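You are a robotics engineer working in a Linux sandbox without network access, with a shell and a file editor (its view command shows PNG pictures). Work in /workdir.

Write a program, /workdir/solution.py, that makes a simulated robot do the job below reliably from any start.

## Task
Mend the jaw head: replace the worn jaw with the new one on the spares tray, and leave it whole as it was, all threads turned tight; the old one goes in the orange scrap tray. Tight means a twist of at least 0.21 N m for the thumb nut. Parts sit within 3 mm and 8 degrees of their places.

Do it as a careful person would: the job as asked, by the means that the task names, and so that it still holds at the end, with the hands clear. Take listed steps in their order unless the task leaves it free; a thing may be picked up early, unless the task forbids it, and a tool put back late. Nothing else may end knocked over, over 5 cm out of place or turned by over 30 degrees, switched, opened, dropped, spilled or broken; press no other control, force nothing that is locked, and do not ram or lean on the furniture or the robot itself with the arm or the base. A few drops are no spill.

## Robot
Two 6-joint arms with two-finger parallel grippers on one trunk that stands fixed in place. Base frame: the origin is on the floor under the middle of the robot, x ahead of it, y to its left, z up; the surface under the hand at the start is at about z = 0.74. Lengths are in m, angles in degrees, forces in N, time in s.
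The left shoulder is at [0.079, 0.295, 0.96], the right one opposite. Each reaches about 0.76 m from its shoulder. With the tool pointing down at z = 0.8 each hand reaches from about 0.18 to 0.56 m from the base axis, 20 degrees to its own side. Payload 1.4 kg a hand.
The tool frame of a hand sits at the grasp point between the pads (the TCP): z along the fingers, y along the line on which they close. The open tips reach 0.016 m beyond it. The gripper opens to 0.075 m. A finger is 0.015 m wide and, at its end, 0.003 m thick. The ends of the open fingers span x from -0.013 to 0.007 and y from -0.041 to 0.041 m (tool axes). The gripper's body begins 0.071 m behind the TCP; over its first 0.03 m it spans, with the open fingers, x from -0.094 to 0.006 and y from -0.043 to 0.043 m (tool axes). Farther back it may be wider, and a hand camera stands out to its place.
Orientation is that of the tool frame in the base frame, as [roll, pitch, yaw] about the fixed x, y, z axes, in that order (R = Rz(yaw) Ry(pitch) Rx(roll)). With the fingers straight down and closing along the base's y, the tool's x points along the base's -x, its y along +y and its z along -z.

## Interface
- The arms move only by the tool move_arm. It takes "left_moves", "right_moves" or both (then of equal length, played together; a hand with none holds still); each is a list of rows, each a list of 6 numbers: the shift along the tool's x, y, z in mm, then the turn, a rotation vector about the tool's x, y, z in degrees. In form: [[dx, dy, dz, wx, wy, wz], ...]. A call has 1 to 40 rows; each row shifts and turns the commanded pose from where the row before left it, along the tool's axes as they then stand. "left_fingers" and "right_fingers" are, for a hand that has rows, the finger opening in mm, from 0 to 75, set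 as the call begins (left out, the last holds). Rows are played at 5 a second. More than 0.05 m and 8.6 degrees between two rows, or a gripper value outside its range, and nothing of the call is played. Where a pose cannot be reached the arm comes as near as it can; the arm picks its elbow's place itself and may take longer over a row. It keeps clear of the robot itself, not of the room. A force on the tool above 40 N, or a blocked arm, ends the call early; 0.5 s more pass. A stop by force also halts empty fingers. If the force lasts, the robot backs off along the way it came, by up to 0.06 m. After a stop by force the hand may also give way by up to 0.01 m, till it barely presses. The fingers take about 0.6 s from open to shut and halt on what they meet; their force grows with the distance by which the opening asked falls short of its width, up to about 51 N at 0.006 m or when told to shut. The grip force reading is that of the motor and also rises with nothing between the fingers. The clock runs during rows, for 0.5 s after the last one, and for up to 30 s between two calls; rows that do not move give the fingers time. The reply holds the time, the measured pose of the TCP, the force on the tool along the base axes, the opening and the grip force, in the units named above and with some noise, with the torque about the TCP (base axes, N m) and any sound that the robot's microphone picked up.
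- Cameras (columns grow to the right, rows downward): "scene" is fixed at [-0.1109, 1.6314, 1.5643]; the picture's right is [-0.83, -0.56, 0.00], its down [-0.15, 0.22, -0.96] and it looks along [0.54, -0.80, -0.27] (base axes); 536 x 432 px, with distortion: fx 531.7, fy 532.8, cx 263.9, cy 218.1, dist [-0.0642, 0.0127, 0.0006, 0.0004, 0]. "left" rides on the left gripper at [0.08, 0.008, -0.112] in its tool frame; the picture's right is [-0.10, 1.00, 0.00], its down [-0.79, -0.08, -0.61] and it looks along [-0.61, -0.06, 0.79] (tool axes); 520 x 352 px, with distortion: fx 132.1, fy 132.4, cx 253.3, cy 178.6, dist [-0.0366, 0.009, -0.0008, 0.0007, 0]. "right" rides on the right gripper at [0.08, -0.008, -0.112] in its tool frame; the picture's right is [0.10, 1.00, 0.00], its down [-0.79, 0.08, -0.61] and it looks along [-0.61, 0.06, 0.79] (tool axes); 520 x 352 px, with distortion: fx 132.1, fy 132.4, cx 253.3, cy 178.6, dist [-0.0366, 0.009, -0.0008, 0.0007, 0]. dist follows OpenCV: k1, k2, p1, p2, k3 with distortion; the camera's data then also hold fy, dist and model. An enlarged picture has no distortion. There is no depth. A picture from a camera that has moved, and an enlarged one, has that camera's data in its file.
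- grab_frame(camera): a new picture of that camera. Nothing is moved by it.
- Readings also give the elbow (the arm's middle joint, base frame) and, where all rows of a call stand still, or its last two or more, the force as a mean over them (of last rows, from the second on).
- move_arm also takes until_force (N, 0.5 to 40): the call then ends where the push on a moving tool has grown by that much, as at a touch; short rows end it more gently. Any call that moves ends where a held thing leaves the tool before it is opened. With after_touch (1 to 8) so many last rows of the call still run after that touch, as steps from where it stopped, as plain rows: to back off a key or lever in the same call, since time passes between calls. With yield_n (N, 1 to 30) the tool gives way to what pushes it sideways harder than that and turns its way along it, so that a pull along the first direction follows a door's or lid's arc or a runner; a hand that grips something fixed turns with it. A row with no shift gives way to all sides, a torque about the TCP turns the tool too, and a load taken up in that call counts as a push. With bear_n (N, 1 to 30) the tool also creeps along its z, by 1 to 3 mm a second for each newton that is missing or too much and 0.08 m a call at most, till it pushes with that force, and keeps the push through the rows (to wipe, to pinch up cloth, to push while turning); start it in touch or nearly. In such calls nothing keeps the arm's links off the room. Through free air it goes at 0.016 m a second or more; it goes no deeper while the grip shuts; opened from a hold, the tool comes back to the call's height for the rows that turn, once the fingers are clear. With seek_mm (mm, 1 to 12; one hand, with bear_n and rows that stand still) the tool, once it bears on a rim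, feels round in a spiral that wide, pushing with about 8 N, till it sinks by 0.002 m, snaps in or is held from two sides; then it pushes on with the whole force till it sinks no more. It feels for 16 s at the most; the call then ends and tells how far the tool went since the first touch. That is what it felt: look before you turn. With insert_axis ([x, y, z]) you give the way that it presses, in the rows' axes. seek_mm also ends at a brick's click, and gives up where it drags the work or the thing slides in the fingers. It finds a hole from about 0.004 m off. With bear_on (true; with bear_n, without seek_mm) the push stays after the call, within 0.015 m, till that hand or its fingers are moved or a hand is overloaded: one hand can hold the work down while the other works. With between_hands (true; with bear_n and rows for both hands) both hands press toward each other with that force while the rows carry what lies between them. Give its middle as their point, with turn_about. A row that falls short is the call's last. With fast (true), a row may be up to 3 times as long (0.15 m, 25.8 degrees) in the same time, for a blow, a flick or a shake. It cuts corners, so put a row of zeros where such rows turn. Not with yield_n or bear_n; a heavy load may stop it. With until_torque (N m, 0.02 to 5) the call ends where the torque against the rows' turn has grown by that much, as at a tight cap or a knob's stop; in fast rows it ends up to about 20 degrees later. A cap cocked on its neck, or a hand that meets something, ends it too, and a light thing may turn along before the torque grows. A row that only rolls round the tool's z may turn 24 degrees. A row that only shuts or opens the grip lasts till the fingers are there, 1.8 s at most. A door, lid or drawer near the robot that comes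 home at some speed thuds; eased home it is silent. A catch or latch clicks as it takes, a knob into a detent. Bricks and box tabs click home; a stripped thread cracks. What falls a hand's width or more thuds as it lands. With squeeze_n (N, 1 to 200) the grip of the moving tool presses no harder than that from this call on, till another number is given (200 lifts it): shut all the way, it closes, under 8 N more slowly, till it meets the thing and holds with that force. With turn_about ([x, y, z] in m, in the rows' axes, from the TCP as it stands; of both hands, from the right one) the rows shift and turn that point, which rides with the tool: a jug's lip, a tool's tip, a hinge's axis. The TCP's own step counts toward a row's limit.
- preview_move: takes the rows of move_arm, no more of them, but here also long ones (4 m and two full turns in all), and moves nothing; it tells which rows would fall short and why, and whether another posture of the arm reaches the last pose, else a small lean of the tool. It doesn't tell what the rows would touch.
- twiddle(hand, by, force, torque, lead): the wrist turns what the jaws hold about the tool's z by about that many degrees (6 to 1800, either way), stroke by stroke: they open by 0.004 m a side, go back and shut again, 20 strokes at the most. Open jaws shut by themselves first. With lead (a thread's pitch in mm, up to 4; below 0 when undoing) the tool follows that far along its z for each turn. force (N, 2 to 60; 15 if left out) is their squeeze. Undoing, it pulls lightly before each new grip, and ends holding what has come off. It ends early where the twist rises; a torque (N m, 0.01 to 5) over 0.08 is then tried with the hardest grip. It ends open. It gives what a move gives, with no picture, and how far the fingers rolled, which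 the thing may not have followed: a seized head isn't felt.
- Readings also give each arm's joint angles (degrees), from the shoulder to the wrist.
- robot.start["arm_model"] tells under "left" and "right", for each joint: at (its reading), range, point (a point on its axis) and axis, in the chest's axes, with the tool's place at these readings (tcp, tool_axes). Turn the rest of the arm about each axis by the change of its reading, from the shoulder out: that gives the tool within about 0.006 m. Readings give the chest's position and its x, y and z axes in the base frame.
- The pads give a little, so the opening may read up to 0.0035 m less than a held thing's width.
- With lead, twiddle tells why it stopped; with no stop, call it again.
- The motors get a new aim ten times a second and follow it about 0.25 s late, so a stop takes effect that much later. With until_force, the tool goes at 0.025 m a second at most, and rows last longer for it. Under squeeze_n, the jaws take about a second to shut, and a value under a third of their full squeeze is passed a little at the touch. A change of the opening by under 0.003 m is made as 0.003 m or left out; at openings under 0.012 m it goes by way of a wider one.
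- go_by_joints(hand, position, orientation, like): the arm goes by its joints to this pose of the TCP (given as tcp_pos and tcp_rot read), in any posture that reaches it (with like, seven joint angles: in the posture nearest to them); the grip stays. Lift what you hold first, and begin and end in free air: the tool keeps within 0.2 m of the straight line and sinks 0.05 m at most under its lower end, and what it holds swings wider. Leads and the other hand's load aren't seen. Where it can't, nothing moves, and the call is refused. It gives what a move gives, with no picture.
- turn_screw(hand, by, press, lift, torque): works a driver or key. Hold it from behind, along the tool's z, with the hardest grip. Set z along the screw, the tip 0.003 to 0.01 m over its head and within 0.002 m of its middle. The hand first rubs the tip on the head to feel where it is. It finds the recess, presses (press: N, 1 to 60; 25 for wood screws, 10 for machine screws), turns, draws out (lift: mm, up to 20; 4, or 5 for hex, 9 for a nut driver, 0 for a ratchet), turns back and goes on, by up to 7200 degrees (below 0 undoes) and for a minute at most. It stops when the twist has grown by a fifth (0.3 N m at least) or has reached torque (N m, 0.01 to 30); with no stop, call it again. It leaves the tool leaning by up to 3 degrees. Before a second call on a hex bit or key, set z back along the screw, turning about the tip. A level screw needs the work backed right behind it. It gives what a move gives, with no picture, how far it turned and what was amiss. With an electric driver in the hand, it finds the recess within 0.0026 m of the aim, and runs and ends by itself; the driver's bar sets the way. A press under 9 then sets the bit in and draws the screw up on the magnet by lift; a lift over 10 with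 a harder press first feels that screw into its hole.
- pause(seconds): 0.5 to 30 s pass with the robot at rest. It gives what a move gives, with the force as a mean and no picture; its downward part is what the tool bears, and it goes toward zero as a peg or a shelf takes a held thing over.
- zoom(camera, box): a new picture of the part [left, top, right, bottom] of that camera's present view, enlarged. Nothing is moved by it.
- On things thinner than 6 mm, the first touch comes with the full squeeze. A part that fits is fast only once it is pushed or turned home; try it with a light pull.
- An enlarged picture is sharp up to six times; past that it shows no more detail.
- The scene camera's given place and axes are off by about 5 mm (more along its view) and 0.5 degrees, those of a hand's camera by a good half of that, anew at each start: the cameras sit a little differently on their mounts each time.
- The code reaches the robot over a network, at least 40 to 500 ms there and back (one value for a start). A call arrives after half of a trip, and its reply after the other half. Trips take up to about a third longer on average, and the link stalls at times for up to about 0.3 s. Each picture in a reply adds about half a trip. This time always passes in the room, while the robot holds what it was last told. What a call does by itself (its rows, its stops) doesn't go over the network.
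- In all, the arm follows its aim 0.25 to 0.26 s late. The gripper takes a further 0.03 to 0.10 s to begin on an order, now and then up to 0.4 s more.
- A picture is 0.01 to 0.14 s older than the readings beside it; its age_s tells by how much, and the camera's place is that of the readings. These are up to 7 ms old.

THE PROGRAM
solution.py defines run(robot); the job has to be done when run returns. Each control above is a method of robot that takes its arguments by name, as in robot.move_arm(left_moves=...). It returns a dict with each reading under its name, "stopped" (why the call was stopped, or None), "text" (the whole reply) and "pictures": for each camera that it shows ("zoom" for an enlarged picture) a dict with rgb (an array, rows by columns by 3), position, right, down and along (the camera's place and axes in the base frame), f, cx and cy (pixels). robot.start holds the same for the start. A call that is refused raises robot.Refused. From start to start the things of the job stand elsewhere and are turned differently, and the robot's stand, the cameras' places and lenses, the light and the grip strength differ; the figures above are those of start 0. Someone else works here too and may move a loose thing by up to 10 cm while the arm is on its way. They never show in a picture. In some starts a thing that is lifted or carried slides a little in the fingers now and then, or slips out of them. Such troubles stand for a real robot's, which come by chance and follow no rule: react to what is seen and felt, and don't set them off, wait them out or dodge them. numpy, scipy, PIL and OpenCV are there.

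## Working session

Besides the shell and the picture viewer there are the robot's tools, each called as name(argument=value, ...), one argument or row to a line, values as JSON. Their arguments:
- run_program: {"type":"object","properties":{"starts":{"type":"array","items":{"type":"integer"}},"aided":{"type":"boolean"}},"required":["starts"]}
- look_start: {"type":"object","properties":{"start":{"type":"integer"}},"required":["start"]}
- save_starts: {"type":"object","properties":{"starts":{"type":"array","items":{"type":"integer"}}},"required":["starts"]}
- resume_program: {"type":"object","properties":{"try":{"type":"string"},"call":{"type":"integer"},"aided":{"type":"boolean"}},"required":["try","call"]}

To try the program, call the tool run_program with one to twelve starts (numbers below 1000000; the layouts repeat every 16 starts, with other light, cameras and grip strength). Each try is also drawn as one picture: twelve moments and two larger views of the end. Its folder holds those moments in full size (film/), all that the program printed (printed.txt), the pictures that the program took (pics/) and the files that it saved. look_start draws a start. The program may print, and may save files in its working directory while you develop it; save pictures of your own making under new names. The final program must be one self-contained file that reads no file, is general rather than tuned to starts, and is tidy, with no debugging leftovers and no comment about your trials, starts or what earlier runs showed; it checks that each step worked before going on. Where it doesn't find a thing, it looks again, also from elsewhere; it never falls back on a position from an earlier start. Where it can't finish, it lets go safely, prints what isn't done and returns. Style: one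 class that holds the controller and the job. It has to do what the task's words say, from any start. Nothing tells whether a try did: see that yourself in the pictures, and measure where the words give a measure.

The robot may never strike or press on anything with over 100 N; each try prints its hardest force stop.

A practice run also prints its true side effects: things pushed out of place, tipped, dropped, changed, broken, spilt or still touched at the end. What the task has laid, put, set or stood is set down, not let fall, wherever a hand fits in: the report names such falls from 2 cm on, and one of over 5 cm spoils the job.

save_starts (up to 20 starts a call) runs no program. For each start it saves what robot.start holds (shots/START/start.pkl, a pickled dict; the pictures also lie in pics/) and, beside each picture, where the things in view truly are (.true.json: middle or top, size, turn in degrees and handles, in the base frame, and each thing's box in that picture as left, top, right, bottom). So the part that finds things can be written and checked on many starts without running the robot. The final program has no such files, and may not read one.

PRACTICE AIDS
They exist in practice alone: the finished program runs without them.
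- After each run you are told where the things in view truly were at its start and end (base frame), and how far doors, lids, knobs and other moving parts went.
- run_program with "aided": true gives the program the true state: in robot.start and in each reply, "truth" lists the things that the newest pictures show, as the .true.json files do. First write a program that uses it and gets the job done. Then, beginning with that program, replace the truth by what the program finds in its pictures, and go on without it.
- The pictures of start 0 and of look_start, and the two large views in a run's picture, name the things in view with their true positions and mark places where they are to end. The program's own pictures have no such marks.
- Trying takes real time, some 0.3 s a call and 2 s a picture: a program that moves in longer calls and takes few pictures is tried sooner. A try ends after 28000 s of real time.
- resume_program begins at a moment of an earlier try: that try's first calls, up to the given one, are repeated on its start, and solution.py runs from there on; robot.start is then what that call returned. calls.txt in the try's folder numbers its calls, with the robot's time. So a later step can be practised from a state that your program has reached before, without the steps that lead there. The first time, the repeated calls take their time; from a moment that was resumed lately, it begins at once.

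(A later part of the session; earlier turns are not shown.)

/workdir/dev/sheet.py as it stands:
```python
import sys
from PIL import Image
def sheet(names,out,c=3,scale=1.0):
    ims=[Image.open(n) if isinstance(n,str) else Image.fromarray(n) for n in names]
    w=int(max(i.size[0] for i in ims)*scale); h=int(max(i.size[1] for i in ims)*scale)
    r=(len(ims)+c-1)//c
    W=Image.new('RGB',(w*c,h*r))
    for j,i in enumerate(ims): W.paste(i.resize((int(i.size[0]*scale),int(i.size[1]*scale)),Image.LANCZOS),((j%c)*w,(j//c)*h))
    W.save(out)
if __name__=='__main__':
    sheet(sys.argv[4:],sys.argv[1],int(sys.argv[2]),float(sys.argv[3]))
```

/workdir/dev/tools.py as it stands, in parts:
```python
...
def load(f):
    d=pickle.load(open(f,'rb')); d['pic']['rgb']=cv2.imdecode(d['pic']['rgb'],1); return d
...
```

resume_program(
  try="035_start2035",
  call=339,
  aided=true,
)

```text
start 2035: the program ran to its end; ended at 3326 s after 997 calls; force stops 0; side effects: none; picture: runs/037_start2035/film.png
truly, at the start (base frame, m): jaw middle [0.534, -0.179, 0.781], turned 90.0 degrees; jaw middle [0.285, -0.349, 0.765], turned -10.0 degrees; cam ring middle [0.522, -0.196, 0.812], turned -135.0 degrees; funnel bridge middle [0.534, -0.209, 0.82], turned -135.0 degrees; thumb nut middle [0.583, -0.159, 0.82], turned -135.0 degrees; thumb nut middle [0.484, -0.258, 0.82], turned -135.0 degrees; orange scrap tray top [0.403, -0.502, 0.744], turned -135.0 degrees; spares tray middle [0.289, -0.35, 0.748], turned -100.0 degrees; scrap tray middle [0.403, -0.502, 0.755], turned -135.0 degrees
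truly, at the end (base frame, m): jaw middle [0.534, -0.178, 0.781], turned 90.0 degrees; jaw middle [0.504, -0.208, 0.781], turned 180.0 degrees; cam ring middle [0.634, -0.085, 0.766], turned 163.0 degrees; funnel bridge middle [0.533, -0.209, 0.82], turned -134.0 degrees; thumb nut middle [0.583, -0.159, 0.82], turned 78.0 degrees; thumb nut middle [0.484, -0.258, 0.82], turned -8.0 degrees; worn jaw middle [0.406, -0.506, 0.765], turned 149.0 degrees; orange scrap tray top [0.403, -0.502, 0.744], turned -135.0 degrees; spares tray middle [0.289, -0.35, 0.748], turned -100.0 degrees; scrap tray middle [0.403, -0.502, 0.755], turned -135.0 degrees; leaflet middle [0.711, -0.357, 0.873], turned -127.0 degrees
Trying to put the funnel bridge back: the funnel bridge is not where it was.
The right thumb nut is tight at 0.36 N m.
Trying to screw the left thumb nut on: the left thumb nut does not run down its thread.
Trying to screw the left thumb nut on: the left thumb nut cannot be lined up.
Trying to screw the left thumb nut on: the left thumb nut cannot be lined up.
Trying to screw the left thumb nut on: the left thumb nut cannot be lined up.
Trying to screw the left thumb nut on: the left thumb nut slipped out of the fingers.
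The left thumb nut is tight at 0.34 N m.
The right thumb nut is tight at 0.36 N m.
The jaw head is mended.
```

View /workdir/runs/037_start2035/film.png

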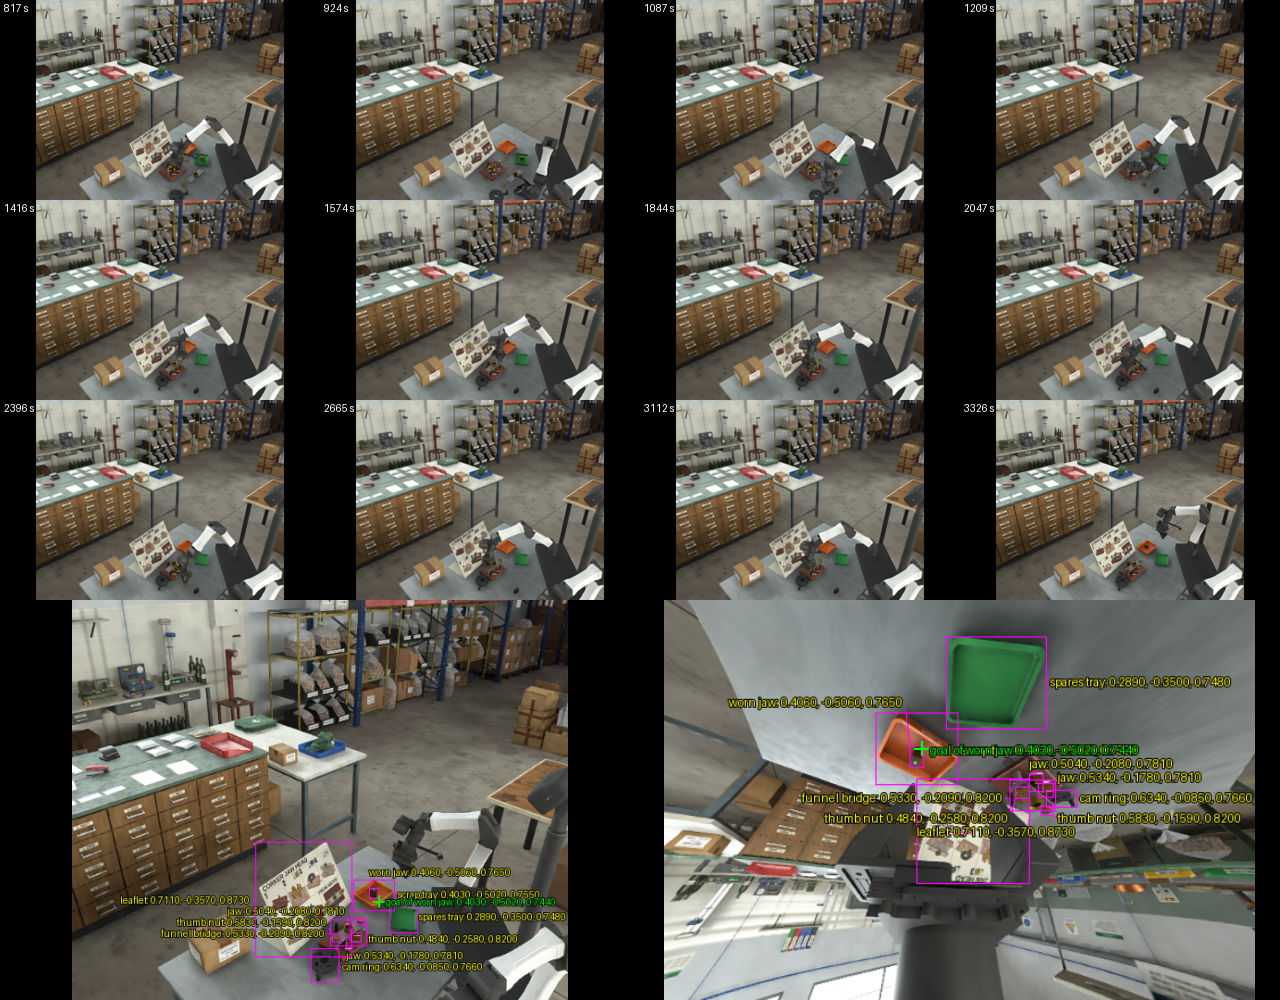

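```bash
cd /workdir && grep -n "STEP\|TROUBLE\|plan \|CHECKPOINT" runs/037_start2035/log.txt | cut -c1-220
```

```text
2: 825.5 STEP 7 take the worn jaw out
13: 876.7 plan worn jaw right 176.89 69.02 [-261.16   46.91   17.47   85.52  -53.44   79.46] False
34: 951.2 CHECKPOINT 8 call 371 real 138
35: 951.2 STEP 8 put the new jaw in
36: 951.2 plan new jaw right -0.0 -10.0 [-240.  -45.    0.    0.    0.  -10.] False
49: 993.0 plan new jaw right 180.0 20.0 [ -21.21  -21.21   20.     -0.     -0.   -135.  ] True
97:1065.8 CHECKPOINT 9 call 420 real 251
98:1065.8 STEP 9 put the cam ring back
119:1071.7 plan cam ring right 80.0 20.0 [ 0.  0. 56.  0.  0.  0.] True
150:1125.0 CHECKPOINT 10 call 451 real 310
151:1125.0 STEP 10 put the funnel bridge back
152:1125.0 plan funnel bridge right -0.0 20.0 [ 0.  0. 65.  0.  0.  0.] True
158:1138.3 CHECKPOINT 10t1 call 455 real 318
159:1138.3 TROUBLE the funnel bridge is not where it was
180:1188.6 plan funnel bridge right -0.0 20.0 [ 0.  0. 65.  0.  0.  0.] True
224:1280.8 CHECKPOINT 11 call 501 real 471
225:1280.8 STEP 11 screw the right thumb nut on
226:1280.8 plan right thumb nut right -100.0 10.0 [  0.  -70.   80.5   0.    0.  135.7] True
297:1577.6 CHECKPOINT 12 call 609 real 749
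298:1577.6 STEP 12 screw the left thumb nut on
299:1577.6 plan left thumb nut right -30.0 25.0 [  0.    70.    80.5    0.     0.   115.15] True
536:2383.4 CHECKPOINT 12t2 call 967 real 1560
537:2383.4 TROUBLE the left thumb nut does not run down its thread
544:2407.6 plan left thumb nut right -30.0 28.0 [  0.    70.    80.5    0.     0.   108.15] True
582:2495.1 CHECKPOINT 12t3 call 1009 real 1671
583:2495.1 TROUBLE the left thumb nut cannot be lined up
590:2520.4 plan left thumb nut right -30.0 28.0 [  0.    70.    80.5    0.     0.   108.15] True
628:2607.9 CHECKPOINT 12t4 call 1051 real 1791
629:2607.9 TROUBLE the left thumb nut cannot be lined up
636:2633.4 plan left thumb nut right -30.0 28.0 [  0.    70.    80.5    0.     0.   108.15] True
674:2721.5 CHECKPOINT 12t5 call 1093 real 1915
675:2721.5 TROUBLE the left thumb nut cannot be lined up
677:2731.5 CHECKPOINT 12t6 call 1095 real 1926
678:2731.5 TROUBLE the left thumb nut slipped out of the fingers
690:2753.6 plan left thumb nut right -30.0 25.0 [  0.    70.    80.5    0.     0.   115.15] True
794:3135.8 CHECKPOINT 13 call 1257 real 2328
795:3135.8 STEP 13 check that the right thumb nut is still tight
810:3191.4 CHECKPOINT 14 call 1288 real 2379
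811:3191.4 STEP 14 see that the worn jaw is in the scrap tray
815:3194.5 plan worn jaw left -0.0 -45.0 [-270.33   13.15    1.78   -5.24   -4.39  -99.9 ] False
837:3266.2 plan worn jaw right 180.0 20.0 [ 120.   -304.5     4.     -0.     -0.   -166.44] True
858:3324.0 CHECKPOINT 15 call 1335 real 2482
859:3324.0 STEP 15 draw the hands clear
860:3326.1 CHECKPOINT 16 call 1336 real 2483
```

```bash
cd /workdir; sed -n 98,226p runs/037_start2035/log.txt | cut -c1-200
```

```text
1065.8 STEP 9 put the cam ring back
1071.7 head right 0.94 660 [-0.83  0.63  0.17 -0.31  0.36  0.08]
1071.7    pic d036_head
1071.7 measure jaw 1 0.89 127 [-0.22 -0.34  0.97 -0.06 -0.23  0.06] at [21.3  20.82 20.97  0.04 -0.24 45.06]
1071.7    pic d037_jaw_1
1071.7 sits [ 0.08 -0.4   0.97  0.13 -0.2   0.06]
1071.7 head right 0.95 660 [ 0.03 -0.06 -0.18 -0.04  0.    0.01]
1071.7    pic d038_head
1071.7 measure jaw 2 0.88 100 [ 0.7  -0.65  0.48 -0.9  -0.29  0.15] at [-21.25  22.17  20.48  -0.1   -1.2  135.14]
1071.7    pic d039_jaw_2
1071.7 sits [-0.03  0.95  0.48  0.84 -0.43  0.15]
1071.7 head right 0.94 662 [ 0.03 -0.02 -0.25 -0.03  0.03  0.01]
1071.7    pic d040_head
1071.7 measure jaw 4 0.92 96 [-0.1   0.18  0.98  0.9  -0.3  -0.14] at [ 21.26 -21.01  20.98   0.74  -0.64 -45.14]
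1071.7    pic d041_jaw_4
1071.7 sits [ 0.05  0.2   0.98  0.42 -0.85 -0.14]
1071.7 head right 0.94 662 [-0.05  0.   -0.2  -0.    0.09 -0.02]
1071.7    pic d042_head
1071.7 measure new jaw 0.93 99 [ 0.31  0.23  1.23  0.76 -0.52  0.11] at [ -21.27  -21.59   21.23   -0.24   -1.15 -134.88]
1071.7    pic d043_new_jaw
1071.7 sits [-0.05 -0.38  1.23 -0.9  -0.17  0.11]
1071.7 plan cam ring right 80.0 20.0 [ 0.  0. 56.  0.  0.  0.] True
1081.3 measure cam ring 0.92 286 [-0.71  1.52  2.41  0.39 -0.39  0.29] at [-174.15  162.12    4.34    0.91   -0.08   60.09]
1081.3    pic d044_cam_ring
1086.7 descent [ 0.22 -0.51  1.04 -0.03 -0.02  0.03]
1086.7 measure cam ring 0.95 265 [-0.61 -0.03 -0.75 -0.06  0.01 -0.11] at [-174.43  161.59    3.58    0.86   -0.11   59.98]
1086.7    pic d045_cam_ring
1091.5 descent [-0.1  -0.   -0.51  0.   -0.25 -0.03]
1091.5 measure cam ring 0.96 264 [-0.05  0.71  0.32 -0.02  0.04  0.09] at [-175.07  161.89    3.91    0.83   -0.08   60.07]
1091.5    pic d046_cam_ring
1091.5 round tool [-211.99   91.18   33.08] lag [-0.06 -0.   -0.31  0.   -0.15 -0.02] F [-0.4, -0.5, 0.6] T [-0.02, -0.02, 0.0] gap 31.9 0.1
1096.8 lifted tool [-212.26   90.49   45.69] lag [-0.04  0.02 -4.06 -0.13  0.07 -0.07] F [0.3, -0.3, -2.1] T [-0.04, 0.11, 0.01] gap 14.0 54.0
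1105.0 head right 0.9 298 [ 0.27 -0.25  2.02  0.65 -0.46  0.03]
1105.0    pic d047_head
1105.0 measure cam ring 0.94 269 [ 0.18  0.09 -0.35 -0.03 -0.03 -0.21] at [ 0.76  1.27 76.81 -0.68  0.33 -0.31]
1105.0    pic d048_cam_ring
1110.3 head right 0.91 268 [-0.17  0.19 -0.15 -0.01  0.15  0.01]
1110.3    pic d049_head
1110.3 measure cam ring 0.93 269 [-0.   -0.07  0.03 -0.02  0.06  0.07] at [-0.36 -0.38 66.93 -0.14 -0.07  0.09]
1110.3    pic d050_cam_ring
1110.3 line up [-0.36 -0.38 -0.07 -0.14 -0.07  0.09]
1116.7 pressed tool [-78.25  -1.42  85.03] lag [ 1.76  2.2   9.22  0.61 -0.48 -0.36] F [-1.2, -0.3, 1.7] T [0.06, -0.01, -0.02] gap 14.0 54.3
1116.7 head right 0.92 259 [ 0.63 -0.53 -0.8  -0.11  0.08 -0.08]
1116.7    pic d051_head
1116.7 measure cam ring 0.95 269 [-0.02 -0.66  0.04 -0.7   0.04 -0.14] at [ 1.    1.23 56.44 -0.09 -0.45 -0.45]
1116.7    pic d052_cam_ring
1116.7 sits [ 1.    1.23  0.44 -0.09 -0.45 -0.45]
1125.0 head right 0.94 263 [-1.02  0.54 -0.01 -0.11  0.2   0.09]
1125.0    pic d053_head
1125.0 measure cam ring 0.93 286 [ 0.17 -0.15 -0.1   0.12  0.17 -0.09] at [ 0.91  1.07 56.3   0.05 -0.18 -0.51]
1125.0    pic d054_cam_ring
1125.0 sits [ 0.91  1.07  0.3   0.05 -0.18 -0.51]
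1125.0 CHECKPOINT 10 call 451 real 310
1125.0 STEP 10 put the funnel bridge back
1125.0 plan funnel bridge right -0.0 20.0 [ 0.  0. 65.  0.  0.  0.] True
1132.9 measure funnel bridge 0.98 226 [ 0.13 -0.52 -0.4  -0.02 -0.1  -0.02] at [-150.06  -89.26   -0.17    0.03   -0.08   -0.08]
1132.9    pic d055_funnel_bridge
1138.3 descent [-0.94 -0.95  0.03 -0.15  0.11  0.14]
1138.3 measure funnel bridge 0.27 202 [10.27  8.35  5.27 -0.76  0.17 -7.81] at [-139.78  -80.93    5.12   -0.73    0.09   -7.89]
1138.3    pic d056_funnel_bridge
1138.3 CHECKPOINT 10t1 call 455 real 318
1138.3 TROUBLE the funnel bridge is not where it was
1152.9    pic d057_scan
1152.9 rough 0.97 [-90.3  -79.99  -2.41  -2.61  -0.88 178.48]
1152.9 rough 0.78 [-45.63 -15.68  23.82   0.84   0.39   0.69]
1152.9 rough 0.79 [ -36.18 -111.97   20.36  -71.77   68.21   72.49]
1152.9 rough 0.75 [-42.44 -94.96  53.27   0.4    0.16  93.75]
1152.9 rough 0.72 [-82.27 -12.12  27.45   5.    89.01  -3.82]
1152.9 rough 0.62 [-26.52 -21.28  51.84  -0.44  -0.65 151.16]
1152.9 rough 0.62 [-24.11 -17.6   76.34   0.27   0.9  150.28]
1152.9 rough 0.75 [-51.89  -4.11  97.15  19.02  88.72 -18.89]
1152.9    pic d058_search_funnel_bridge
1152.9 found funnel bridge [(0.88, 239, array([-89., -78.,   3.]), 1), (0.77, 239, array([-92., -81.,   9.]), 1), (0.84, 169, array([-89., -79.,  -6.]), 178), (0.73, 244, array([-90., -77.,  -1.]), 24
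1152.9    pic d059_found_funnel_bridge
1152.9 found funnel bridge [(0.79, 178, array([-69., -33.,  29.]), 115), (0.8, 163, array([-67., -30.,  30.]), 66), (0.74, 129, array([-58.,  -8.,  16.]), 66), (0.7, 155, array([-67., -10.,  34.]), 65
1152.9    pic d060_found_funnel_bridge
1152.9 found funnel bridge [(0.75, 132, array([ -85., -132.,   95.]), 63), (0.73, 126, array([ -96., -142.,  116.]), 63)] level [(0.45, 190), (0.67, 127)]
1152.9    pic d061_found_funnel_bridge
1152.9 found funnel bridge [(0.75, 172, array([-81., -64.,  58.]), 118), (0.73, 178, array([-80., -65.,  60.]), 62), (0.76, 144, array([-10., -96.,  70.]), 85)] level [(0.55, 230), (0.38, 138)]
1152.9    pic d062_found_funnel_bridge
1188.6 confirm [(1.0, 242), (1.0, 242), (1.0, 159), (0.64, 238)] [-92.42 -81.12  -0.82  -0.05   0.03  -1.25]
1188.6    pic d063_confirm_funnel_bridge
1188.6 plan funnel bridge right -0.0 20.0 [ 0.  0. 65.  0.  0.  0.] True
1197.3 measure funnel bridge 0.97 226 [-0.22  0.68  0.54 -0.09 -0.27 -0.22] at [-92.62 -80.43  -0.28  -0.14  -0.23  -1.46]
1197.3    pic d064_funnel_bridge
1202.7 descent [ 0.57 -0.22  0.02  0.03 -0.16 -0.07]
1202.7 measure funnel bridge 0.97 218 [-0.63 -0.01  0.04  0.04 -0.09  0.07] at [-93.25 -80.42  -0.24  -0.1   -0.33  -1.39]
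1202.7    pic d065_funnel_bridge
1202.7 round tool [-94.65 -80.52  28.47] lag [ 0.34 -0.13  0.01  0.02 -0.1  -0.04] F [-0.1, 0.0, -0.3] T [0.0, 0.03, 0.01] gap 58.0 0.1
1208.6 lifted tool [-95.69 -82.26  54.24] lag [-0.5  -0.91 -4.28 -0.36  0.05 -0.14] F [-0.1, 0.2, -3.0] T [0.01, 0.0, 0.03] gap 40.2 54.2
1216.2 head right 0.64 436 [ 1.34  0.36  0.78  0.24 -1.26  0.07]
1216.2    pic d066_head
1216.2 measure funnel bridge 0.95 210 [-0.44 -0.23  0.02  0.    0.42  0.12] at [ -0.4   -0.33 101.04  -0.11   0.47   0.09]
1216.2    pic d067_funnel_bridge
1221.8 head right 0.66 392 [ 0.54  0.39  0.85  0.59 -0.88  0.29]
1221.8    pic d068_head
1226.9 head right 0.65 396 [ 0.9   0.17  0.61  0.33 -0.74  0.18]
1226.9    pic d069_head
1232.0 head right 0.66 394 [ 2.03 -0.47  0.41  0.12 -0.93 -0.05]
1232.0    pic d070_head
1237.2 head right 0.66 403 [ 1.2  -0.01  0.13  0.13 -0.87  0.02]
1237.2    pic d071_head
1242.3 head right 0.63 394 [ 1.38 -0.27  0.53  0.19 -1.05 -0.01]
1242.3    pic d072_head
1247.4 head right 0.65 400 [ 1.55  0.    0.68  0.32 -1.09  0.11]
1247.4    pic d073_head
1252.6 head right 0.65 400 [ 1.09  0.42  1.03  0.21 -1.19  0.03]
1252.6    pic d074_head
1257.7 head right 0.65 395 [ 0.67  0.31  0.2   0.13 -0.34  0.13]
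1257.7    pic d075_head
1262.8 head right 0.67 400 [ 1.79 -0.07  1.15  0.25 -1.04  0.04]
1262.8    pic d076_head
1262.8 measure funnel bridge 0.96 210 [-0.01  0.07 -0.01 -0.06  0.04  0.  ] at [-0.54 -1.22 87.72 -0.53  1.26 -0.07]
1262.8    pic d077_funnel_bridge
1262.8 line up [-0.54 -1.22 -1.58 -0.53  1.26 -0.07]
1272.2 pressed tool [-0.7  -0.4  92.85] lag [ 0.95  0.49  9.5   0.16 -0.09  0.22] F [-1.0, 0.3, 0.9] T [-0.13, 0.18, 0.01] gap 40.2 54.1
1272.2 head right 0.69 357 [-0.31  0.15 -0.58  0.22 -0.09  0.03]
1272.2    pic d078_head
1272.2 measure funnel bridge 0.94 199 [ 0.11 -0.1  -0.03  0.08 -0.47  0.09] at [ 0.97 -0.36 64.71 -0.18 -0.35  0.32]
1272.2    pic d079_funnel_bridge
1272.2 sits [ 0.97 -0.36 -0.29 -0.18 -0.35  0.32]
1280.8 head right 0.67 396 [-0.8  -0.26 -0.19 -0.11  0.56  0.07]
1280.8    pic d080_head
1280.8 measure funnel bridge 0.92 216 [-0.44  0.06  0.04  0.25  0.2   0.1 ] at [ 0.28 -0.58 64.77 -0.2   0.07  0.51]
1280.8    pic d081_funnel_bridge
1280.8 sits [ 0.28 -0.58 -0.23 -0.2   0.07  0.51]
1280.8 CHECKPOINT 11 call 501 real 471
1280.8 STEP 11 screw the right thumb nut on
1280.8 plan right thumb nut right -100.0 10.0 [  0.  -70.   80.5   0.    0.  135.7] True
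```

```bash
cd /workdir && python3 - <<'EOF'
import pickle,glob
last=None
for f in sorted(glob.glob('runs/037_start2035/d*.pkl'))[:90]:
    d=pickle.load(open(f,'rb')); t=d['truth']
    if last is None: print(type(t), str(t)[:600])
    last=1
    things=t if isinstance(t,list) else [x for v in t.values() for x in (v if isinstance(v,list) else [v])]
    r=[(x.get('name'),x.get('middle'),x.get('turn')) for x in things if isinstance(x,dict) and ('ring' in str(x.get('name')) or 'bridge' in str(x.get('name')))]
    print(f.split('/')[-1][:-4],r)
EOF
```

```text
<class 'list'> [{'name': 'jaw', 'centre': [0.534, -0.239, 0.781], 'size': [0.034, 0.02, 0.043], 'yaw': -90.0, 'tilt': 0, 'foot_top_z': [0.76, 0.803]}, {'name': 'jaw', 'centre': [0.564, -0.209, 0.781], 'size': [0.034, 0.02, 0.043], 'yaw': 0.0, 'tilt': 0, 'foot_top_z': [0.76, 0.803]}, {'name': 'jaw', 'centre': [0.534, -0.178, 0.781], 'size': [0.034, 0.02, 0.043], 'yaw': 90.0, 'tilt': 0, 'foot_top_z': [0.76, 0.803]}, {'name': 'jaw', 'centre': [0.285, -0.349, 0.765], 'size': [0.034, 0.02, 0.043], 'yaw': -10.0, 'tilt': 0, 'foot_top_z': [0.744, 0.787]}, {'name': 'cam ring', 'centre': [0.511, 0.023, 0.756], 'size':
d001_scan [('cam ring', None, None), ('funnel bridge', None, None)]
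d002_search_worn_jaw [('cam ring', None, None), ('funnel bridge', None, None)]
d003_found_worn_jaw [('cam ring', None, None), ('funnel bridge', None, None)]
d004_found_worn_jaw [('cam ring', None, None), ('funnel bridge', None, None)]
d005_confirm_worn_jaw [('cam ring', None, None), ('funnel bridge', None, None)]
d006_worn_jaw [('cam ring', None, None), ('funnel bridge', None, None)]
d007_worn_jaw [('cam ring', None, None), ('funnel bridge', None, None)]
d008_worn_jaw [('cam ring', None, None), ('funnel bridge', None, None)]
d009_worn_jaw [('cam ring', None, None), ('funnel bridge', None, None)]
d010_scan [('cam ring', None, None), ('funnel bridge', None, None)]
d011_search_worn_jaw [('cam ring', None, None), ('funnel bridge', None, None)]
d012_found_worn_jaw [('cam ring', None, None), ('funnel bridge', None, None)]
d013_confirm_worn_jaw [('cam ring', None, None), ('funnel bridge', None, None)]
d014_new_jaw [('cam ring', None, None), ('funnel bridge', None, None)]
d015_new_jaw [('cam ring', None, None), ('funnel bridge', None, None)]
d016_new_jaw [('cam ring', None, None), ('funnel bridge', None, None)]
d017_new_jaw [('cam ring', None, None), ('funnel bridge', None, None)]
d018_new_jaw [('cam ring', None, None), ('funnel bridge', None, None)]
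d019_new_jaw [('cam ring', None, None), ('funnel bridge', None, None)]
d020_head [('cam ring', None, None), ('funnel bridge', None, None)]
d021_new_jaw [('cam ring', None, None), ('funnel bridge', None, None)]
d022_head [('cam ring', None, None), ('funnel bridge', None, None)]
d023_new_jaw [('cam ring', None, None), ('funnel bridge', None, None)]
d024_head [('cam ring', None, None), ('funnel bridge', None, None)]
d025_new_jaw [('cam ring', None, None), ('funnel bridge', None, None)]
d026_head [('cam ring', None, None), ('funnel bridge', None, None)]
d027_new_jaw [('cam ring', None, None), ('funnel bridge', None, None)]
d028_head [('cam ring', None, None), ('funnel bridge', None, None)]
d029_new_jaw [('cam ring', None, None), ('funnel bridge', None, None)]
d030_head [('cam ring', None, None), ('funnel bridge', None, None)]
d031_new_jaw [('cam ring', None, None), ('funnel bridge', None, None)]
d032_head [('cam ring', None, None), ('funnel bridge', None, None)]
d033_new_jaw [('cam ring', None, None), ('funnel bridge', None, None)]
d034_head [('cam ring', None, None), ('funnel bridge', None, None)]
d035_new_jaw [('cam ring', None, None), ('funnel bridge', None, None)]
d036_head [('cam ring', None, None), ('funnel bridge', None, None)]
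d037_jaw_1 [('cam ring', None, None), ('funnel bridge', None, None)]
d038_head [('cam ring', None, None), ('funnel bridge', None, None)]
d039_jaw_2 [('cam ring', None, None), ('funnel bridge', None, None)]
d040_head [('cam ring', None, None), ('funnel bridge', None, None)]
d041_jaw_4 [('cam ring', None, None), ('funnel bridge', None, None)]
d042_head [('cam ring', None, None), ('funnel bridge', None, None)]
d043_new_jaw [('cam ring', None, None), ('funnel bridge', None, None)]
d044_cam_ring [('cam ring', None, None), ('funnel bridge', None, None)]
d045_cam_ring [('cam ring', None, None), ('funnel bridge', None, None)]
d046_cam_ring [('cam ring', None, None), ('funnel bridge', None, None)]
d047_head [('cam ring', None, None), ('funnel bridge', None, None)]
d048_cam_ring [('cam ring', None, None), ('funnel bridge', None, None)]
d049_head [('cam ring', None, None), ('funnel bridge', None, None)]
d050_cam_ring [('cam ring', None, None), ('funnel bridge', None, None)]
d051_head [('cam ring', None, None), ('funnel bridge', None, None)]
d052_cam_ring [('cam ring', None, None), ('funnel bridge', None, None)]
d053_head [('cam ring', None, None), ('funnel bridge', None, None)]
d054_cam_ring [('cam ring', None, None), ('funnel bridge', None, None)]
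d055_funnel_bridge [('cam ring', None, None), ('funnel bridge', None, None)]
d056_funnel_bridge [('cam ring', None, None), ('funnel bridge', None, None)]
d057_scan [('cam ring', None, None), ('funnel bridge', None, None)]
d058_search_funnel_bridge [('cam ring', None, None), ('funnel bridge', None, None)]
d059_found_funnel_bridge [('cam ring', None, None), ('funnel bridge', None, None)]
d060_found_funnel_bridge [('cam ring', None, None), ('funnel bridge', None, None)]
d061_found_funnel_bridge [('cam ring', None, None), ('funnel bridge', None, None)]
d062_found_funnel_bridge [('cam ring', None, None), ('funnel bridge', None, None)]
d063_confirm_funnel_bridge [('cam ring', None, None), ('funnel bridge', None, None)]
d064_funnel_bridge [('cam ring', None, None), ('funnel bridge', None, None)]
d065_funnel_bridge [('cam ring', None, None), ('funnel bridge', None, None)]
d066_head [('cam ring', None, None), ('funnel bridge', None, None)]
d067_funnel_bridge [('cam ring', None, None), ('funnel bridge', None, None)]
d068_head [('cam ring', None, None), ('funnel bridge', None, None)]
d069_head [('cam ring', None, None), ('funnel bridge', None, None)]
d070_head [('cam ring', None, None), ('funnel bridge', None, None)]
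d071_head [('cam ring', None, None), ('funnel bridge', None, None)]
d072_head [('cam ring', None, None), ('funnel bridge', None, None)]
d073_head [('cam ring', None, None), ('funnel bridge', None, None)]
d074_head [('cam ring', None, None), ('funnel bridge', None, None)]
d075_head [('cam ring', None, None), ('funnel bridge', None, None)]
d076_head [('cam ring', None, None), ('funnel bridge', None, None)]
d077_funnel_bridge [('cam ring', None, None), ('funnel bridge', None, None)]
d078_head [('cam ring', None, None), ('funnel bridge', None, None)]
d079_funnel_bridge [('cam ring', None, None), ('funnel bridge', None, None)]
d080_head [('cam ring', None, None), ('funnel bridge', None, None)]
d081_funnel_bridge [('cam ring', None, None), ('funnel bridge', None, None)]
d082_right_thumb_nut [('cam ring', None, None), ('funnel bridge', None, None)]
d083_right_thumb_nut [('cam ring', None, None), ('funnel bridge', None, None)]
d084_head [('cam ring', None, None), ('funnel bridge', None, None)]
d085_right_thumb_nut [('cam ring', None, None), ('funnel bridge', None, None)]
d086_head [('cam ring', None, None), ('funnel bridge', None, None)]
d087_right_thumb_nut [('cam ring', None, None), ('funnel bridge', None, None)]
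d088_head [('cam ring', None, None), ('funnel bridge', None, None)]
d089_right_thumb_nut [('cam ring', None, None), ('funnel bridge', None, None)]
d090_head [('cam ring', None, None), ('funnel bridge', None, None)]
```

```bash
cd /workdir && python3 - <<'EOF'
import pickle,glob
for f in sorted(glob.glob('runs/037_start2035/d*.pkl'))[43:72]:
    t=pickle.load(open(f,'rb'))['truth']
    print(f.split('/')[-1][:-4],[(x['name'][:6],x['centre'],x['yaw'],x['tilt']) for x in t if 'ring' in x['name'] or 'bridge' in x['name']])
EOF
R=runs/037_start2035; python3 dev/sheet.py /tmp/s.png 3 1 $R/d053*.jpg $R/d054*.jpg $R/d055*.jpg $R/d056*.jpg $R/d057*.jpg $R/d058*.jpg $R/d064*.jpg $R/d066*.jpg $R/d080*.jpg; sed -n 450,466p $R/calls.txt | cut -c1-200
```

```text
d044_cam_ring [('cam ri', [0.511, 0.023, 0.756], -75.0, 0), ('funnel', [0.365, -0.166, 0.755], -135.0, 0)]
d045_cam_ring [('cam ri', [0.511, 0.023, 0.756], -75.0, 0), ('funnel', [0.365, -0.166, 0.755], -135.0, 0)]
d046_cam_ring [('cam ri', [0.511, 0.023, 0.756], -75.0, 0), ('funnel', [0.365, -0.166, 0.755], -135.0, 0)]
d047_head [('cam ri', [0.522, -0.196, 0.833], -135.0, 1), ('funnel', [0.365, -0.166, 0.755], -135.0, 0)]
d048_cam_ring [('cam ri', [0.522, -0.196, 0.833], -135.0, 1), ('funnel', [0.365, -0.166, 0.755], -135.0, 0)]
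d049_head [('cam ri', [0.52, -0.197, 0.823], -135.0, 0), ('funnel', [0.365, -0.166, 0.755], -135.0, 0)]
d050_cam_ring [('cam ri', [0.52, -0.197, 0.823], -135.0, 0), ('funnel', [0.365, -0.166, 0.755], -135.0, 0)]
d051_head [('cam ri', [0.523, -0.196, 0.812], -135.0, 0), ('funnel', [0.365, -0.166, 0.755], -135.0, 0)]
d052_cam_ring [('cam ri', [0.523, -0.196, 0.812], -135.0, 0), ('funnel', [0.365, -0.166, 0.755], -135.0, 0)]
d053_head [('cam ri', [0.523, -0.196, 0.812], -135.0, 0), ('funnel', [0.365, -0.166, 0.755], -135.0, 0)]
d054_cam_ring [('cam ri', [0.523, -0.196, 0.812], -135.0, 0), ('funnel', [0.365, -0.166, 0.755], -135.0, 0)]
d055_funnel_bridge [('cam ri', [0.523, -0.196, 0.812], -135.0, 0), ('funnel', [0.365, -0.166, 0.755], -135.0, 0)]
d056_funnel_bridge [('cam ri', [0.523, -0.196, 0.812], -135.0, 0), ('funnel', [0.411, -0.2, 0.755], -136.0, 0)]
d057_scan [('cam ri', [0.523, -0.196, 0.812], -135.0, 0), ('funnel', [0.411, -0.2, 0.755], -136.0, 0)]
d058_search_funnel_bridge [('cam ri', [0.523, -0.196, 0.812], -135.0, 0), ('funnel', [0.411, -0.2, 0.755], -136.0, 0)]
d059_found_funnel_bridge [('cam ri', [0.523, -0.196, 0.812], -135.0, 0), ('funnel', [0.411, -0.2, 0.755], -136.0, 0)]
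d060_found_funnel_bridge [('cam ri', [0.523, -0.196, 0.812], -135.0, 0), ('funnel', [0.411, -0.2, 0.755], -136.0, 0)]
d061_found_funnel_bridge [('cam ri', [0.523, -0.196, 0.812], -135.0, 0), ('funnel', [0.411, -0.2, 0.755], -136.0, 0)]
d062_found_funnel_bridge [('cam ri', [0.523, -0.196, 0.812], -135.0, 0), ('funnel', [0.411, -0.2, 0.755], -136.0, 0)]
d063_confirm_funnel_bridge [('cam ri', [0.523, -0.196, 0.812], -135.0, 0), ('funnel', [0.411, -0.2, 0.755], -136.0, 0)]
d064_funnel_bridge [('cam ri', [0.523, -0.196, 0.812], -135.0, 0), ('funnel', [0.411, -0.2, 0.755], -136.0, 0)]
d065_funnel_bridge [('cam ri', [0.523, -0.196, 0.812], -135.0, 0), ('funnel', [0.411, -0.2, 0.755], -136.0, 0)]
d066_head [('cam ri', [0.634, -0.085, 0.766], 163.0, 10), ('funnel', [0.533, -0.209, 0.855], -135.0, 1)]
d067_funnel_bridge [('cam ri', [0.634, -0.085, 0.766], 163.0, 10), ('funnel', [0.533, -0.209, 0.855], -135.0, 1)]
d068_head [('cam ri', [0.634, -0.085, 0.766], 163.0, 10), ('funnel', [0.533, -0.209, 0.843], -135.0, 0)]
d069_head [('cam ri', [0.634, -0.085, 0.766], 163.0, 10), ('funnel', [0.533, -0.208, 0.844], -135.0, 0)]
d070_head [('cam ri', [0.634, -0.085, 0.766], 163.0, 10), ('funnel', [0.533, -0.208, 0.843], -135.0, 0)]
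d071_head [('cam ri', [0.634, -0.085, 0.766], 163.0, 10), ('funnel', [0.533, -0.209, 0.845], -135.0, 0)]
d072_head [('cam ri', [0.634, -0.085, 0.766], 163.0, 10), ('funnel', [0.533, -0.208, 0.843], -135.0, 0)]
450 1125.1 s zoom
451 1125.3 s zoom
452 1132.9 s move_arm
453 1133.0 s zoom
454 1138.3 s move_arm
455 1138.4 s zoom
456 1145.9 s move_arm
457 1152.9 s move_arm
458 1153.0 s grab_frame
459 1153.3 s zoom
460 1161.4 s zoom
461 1167.2 s zoom
462 1171.6 s zoom
463 1177.4 s zoom
464 1188.6 s move_arm
465 1188.8 s zoom
466 1197.3 s move_arm
```

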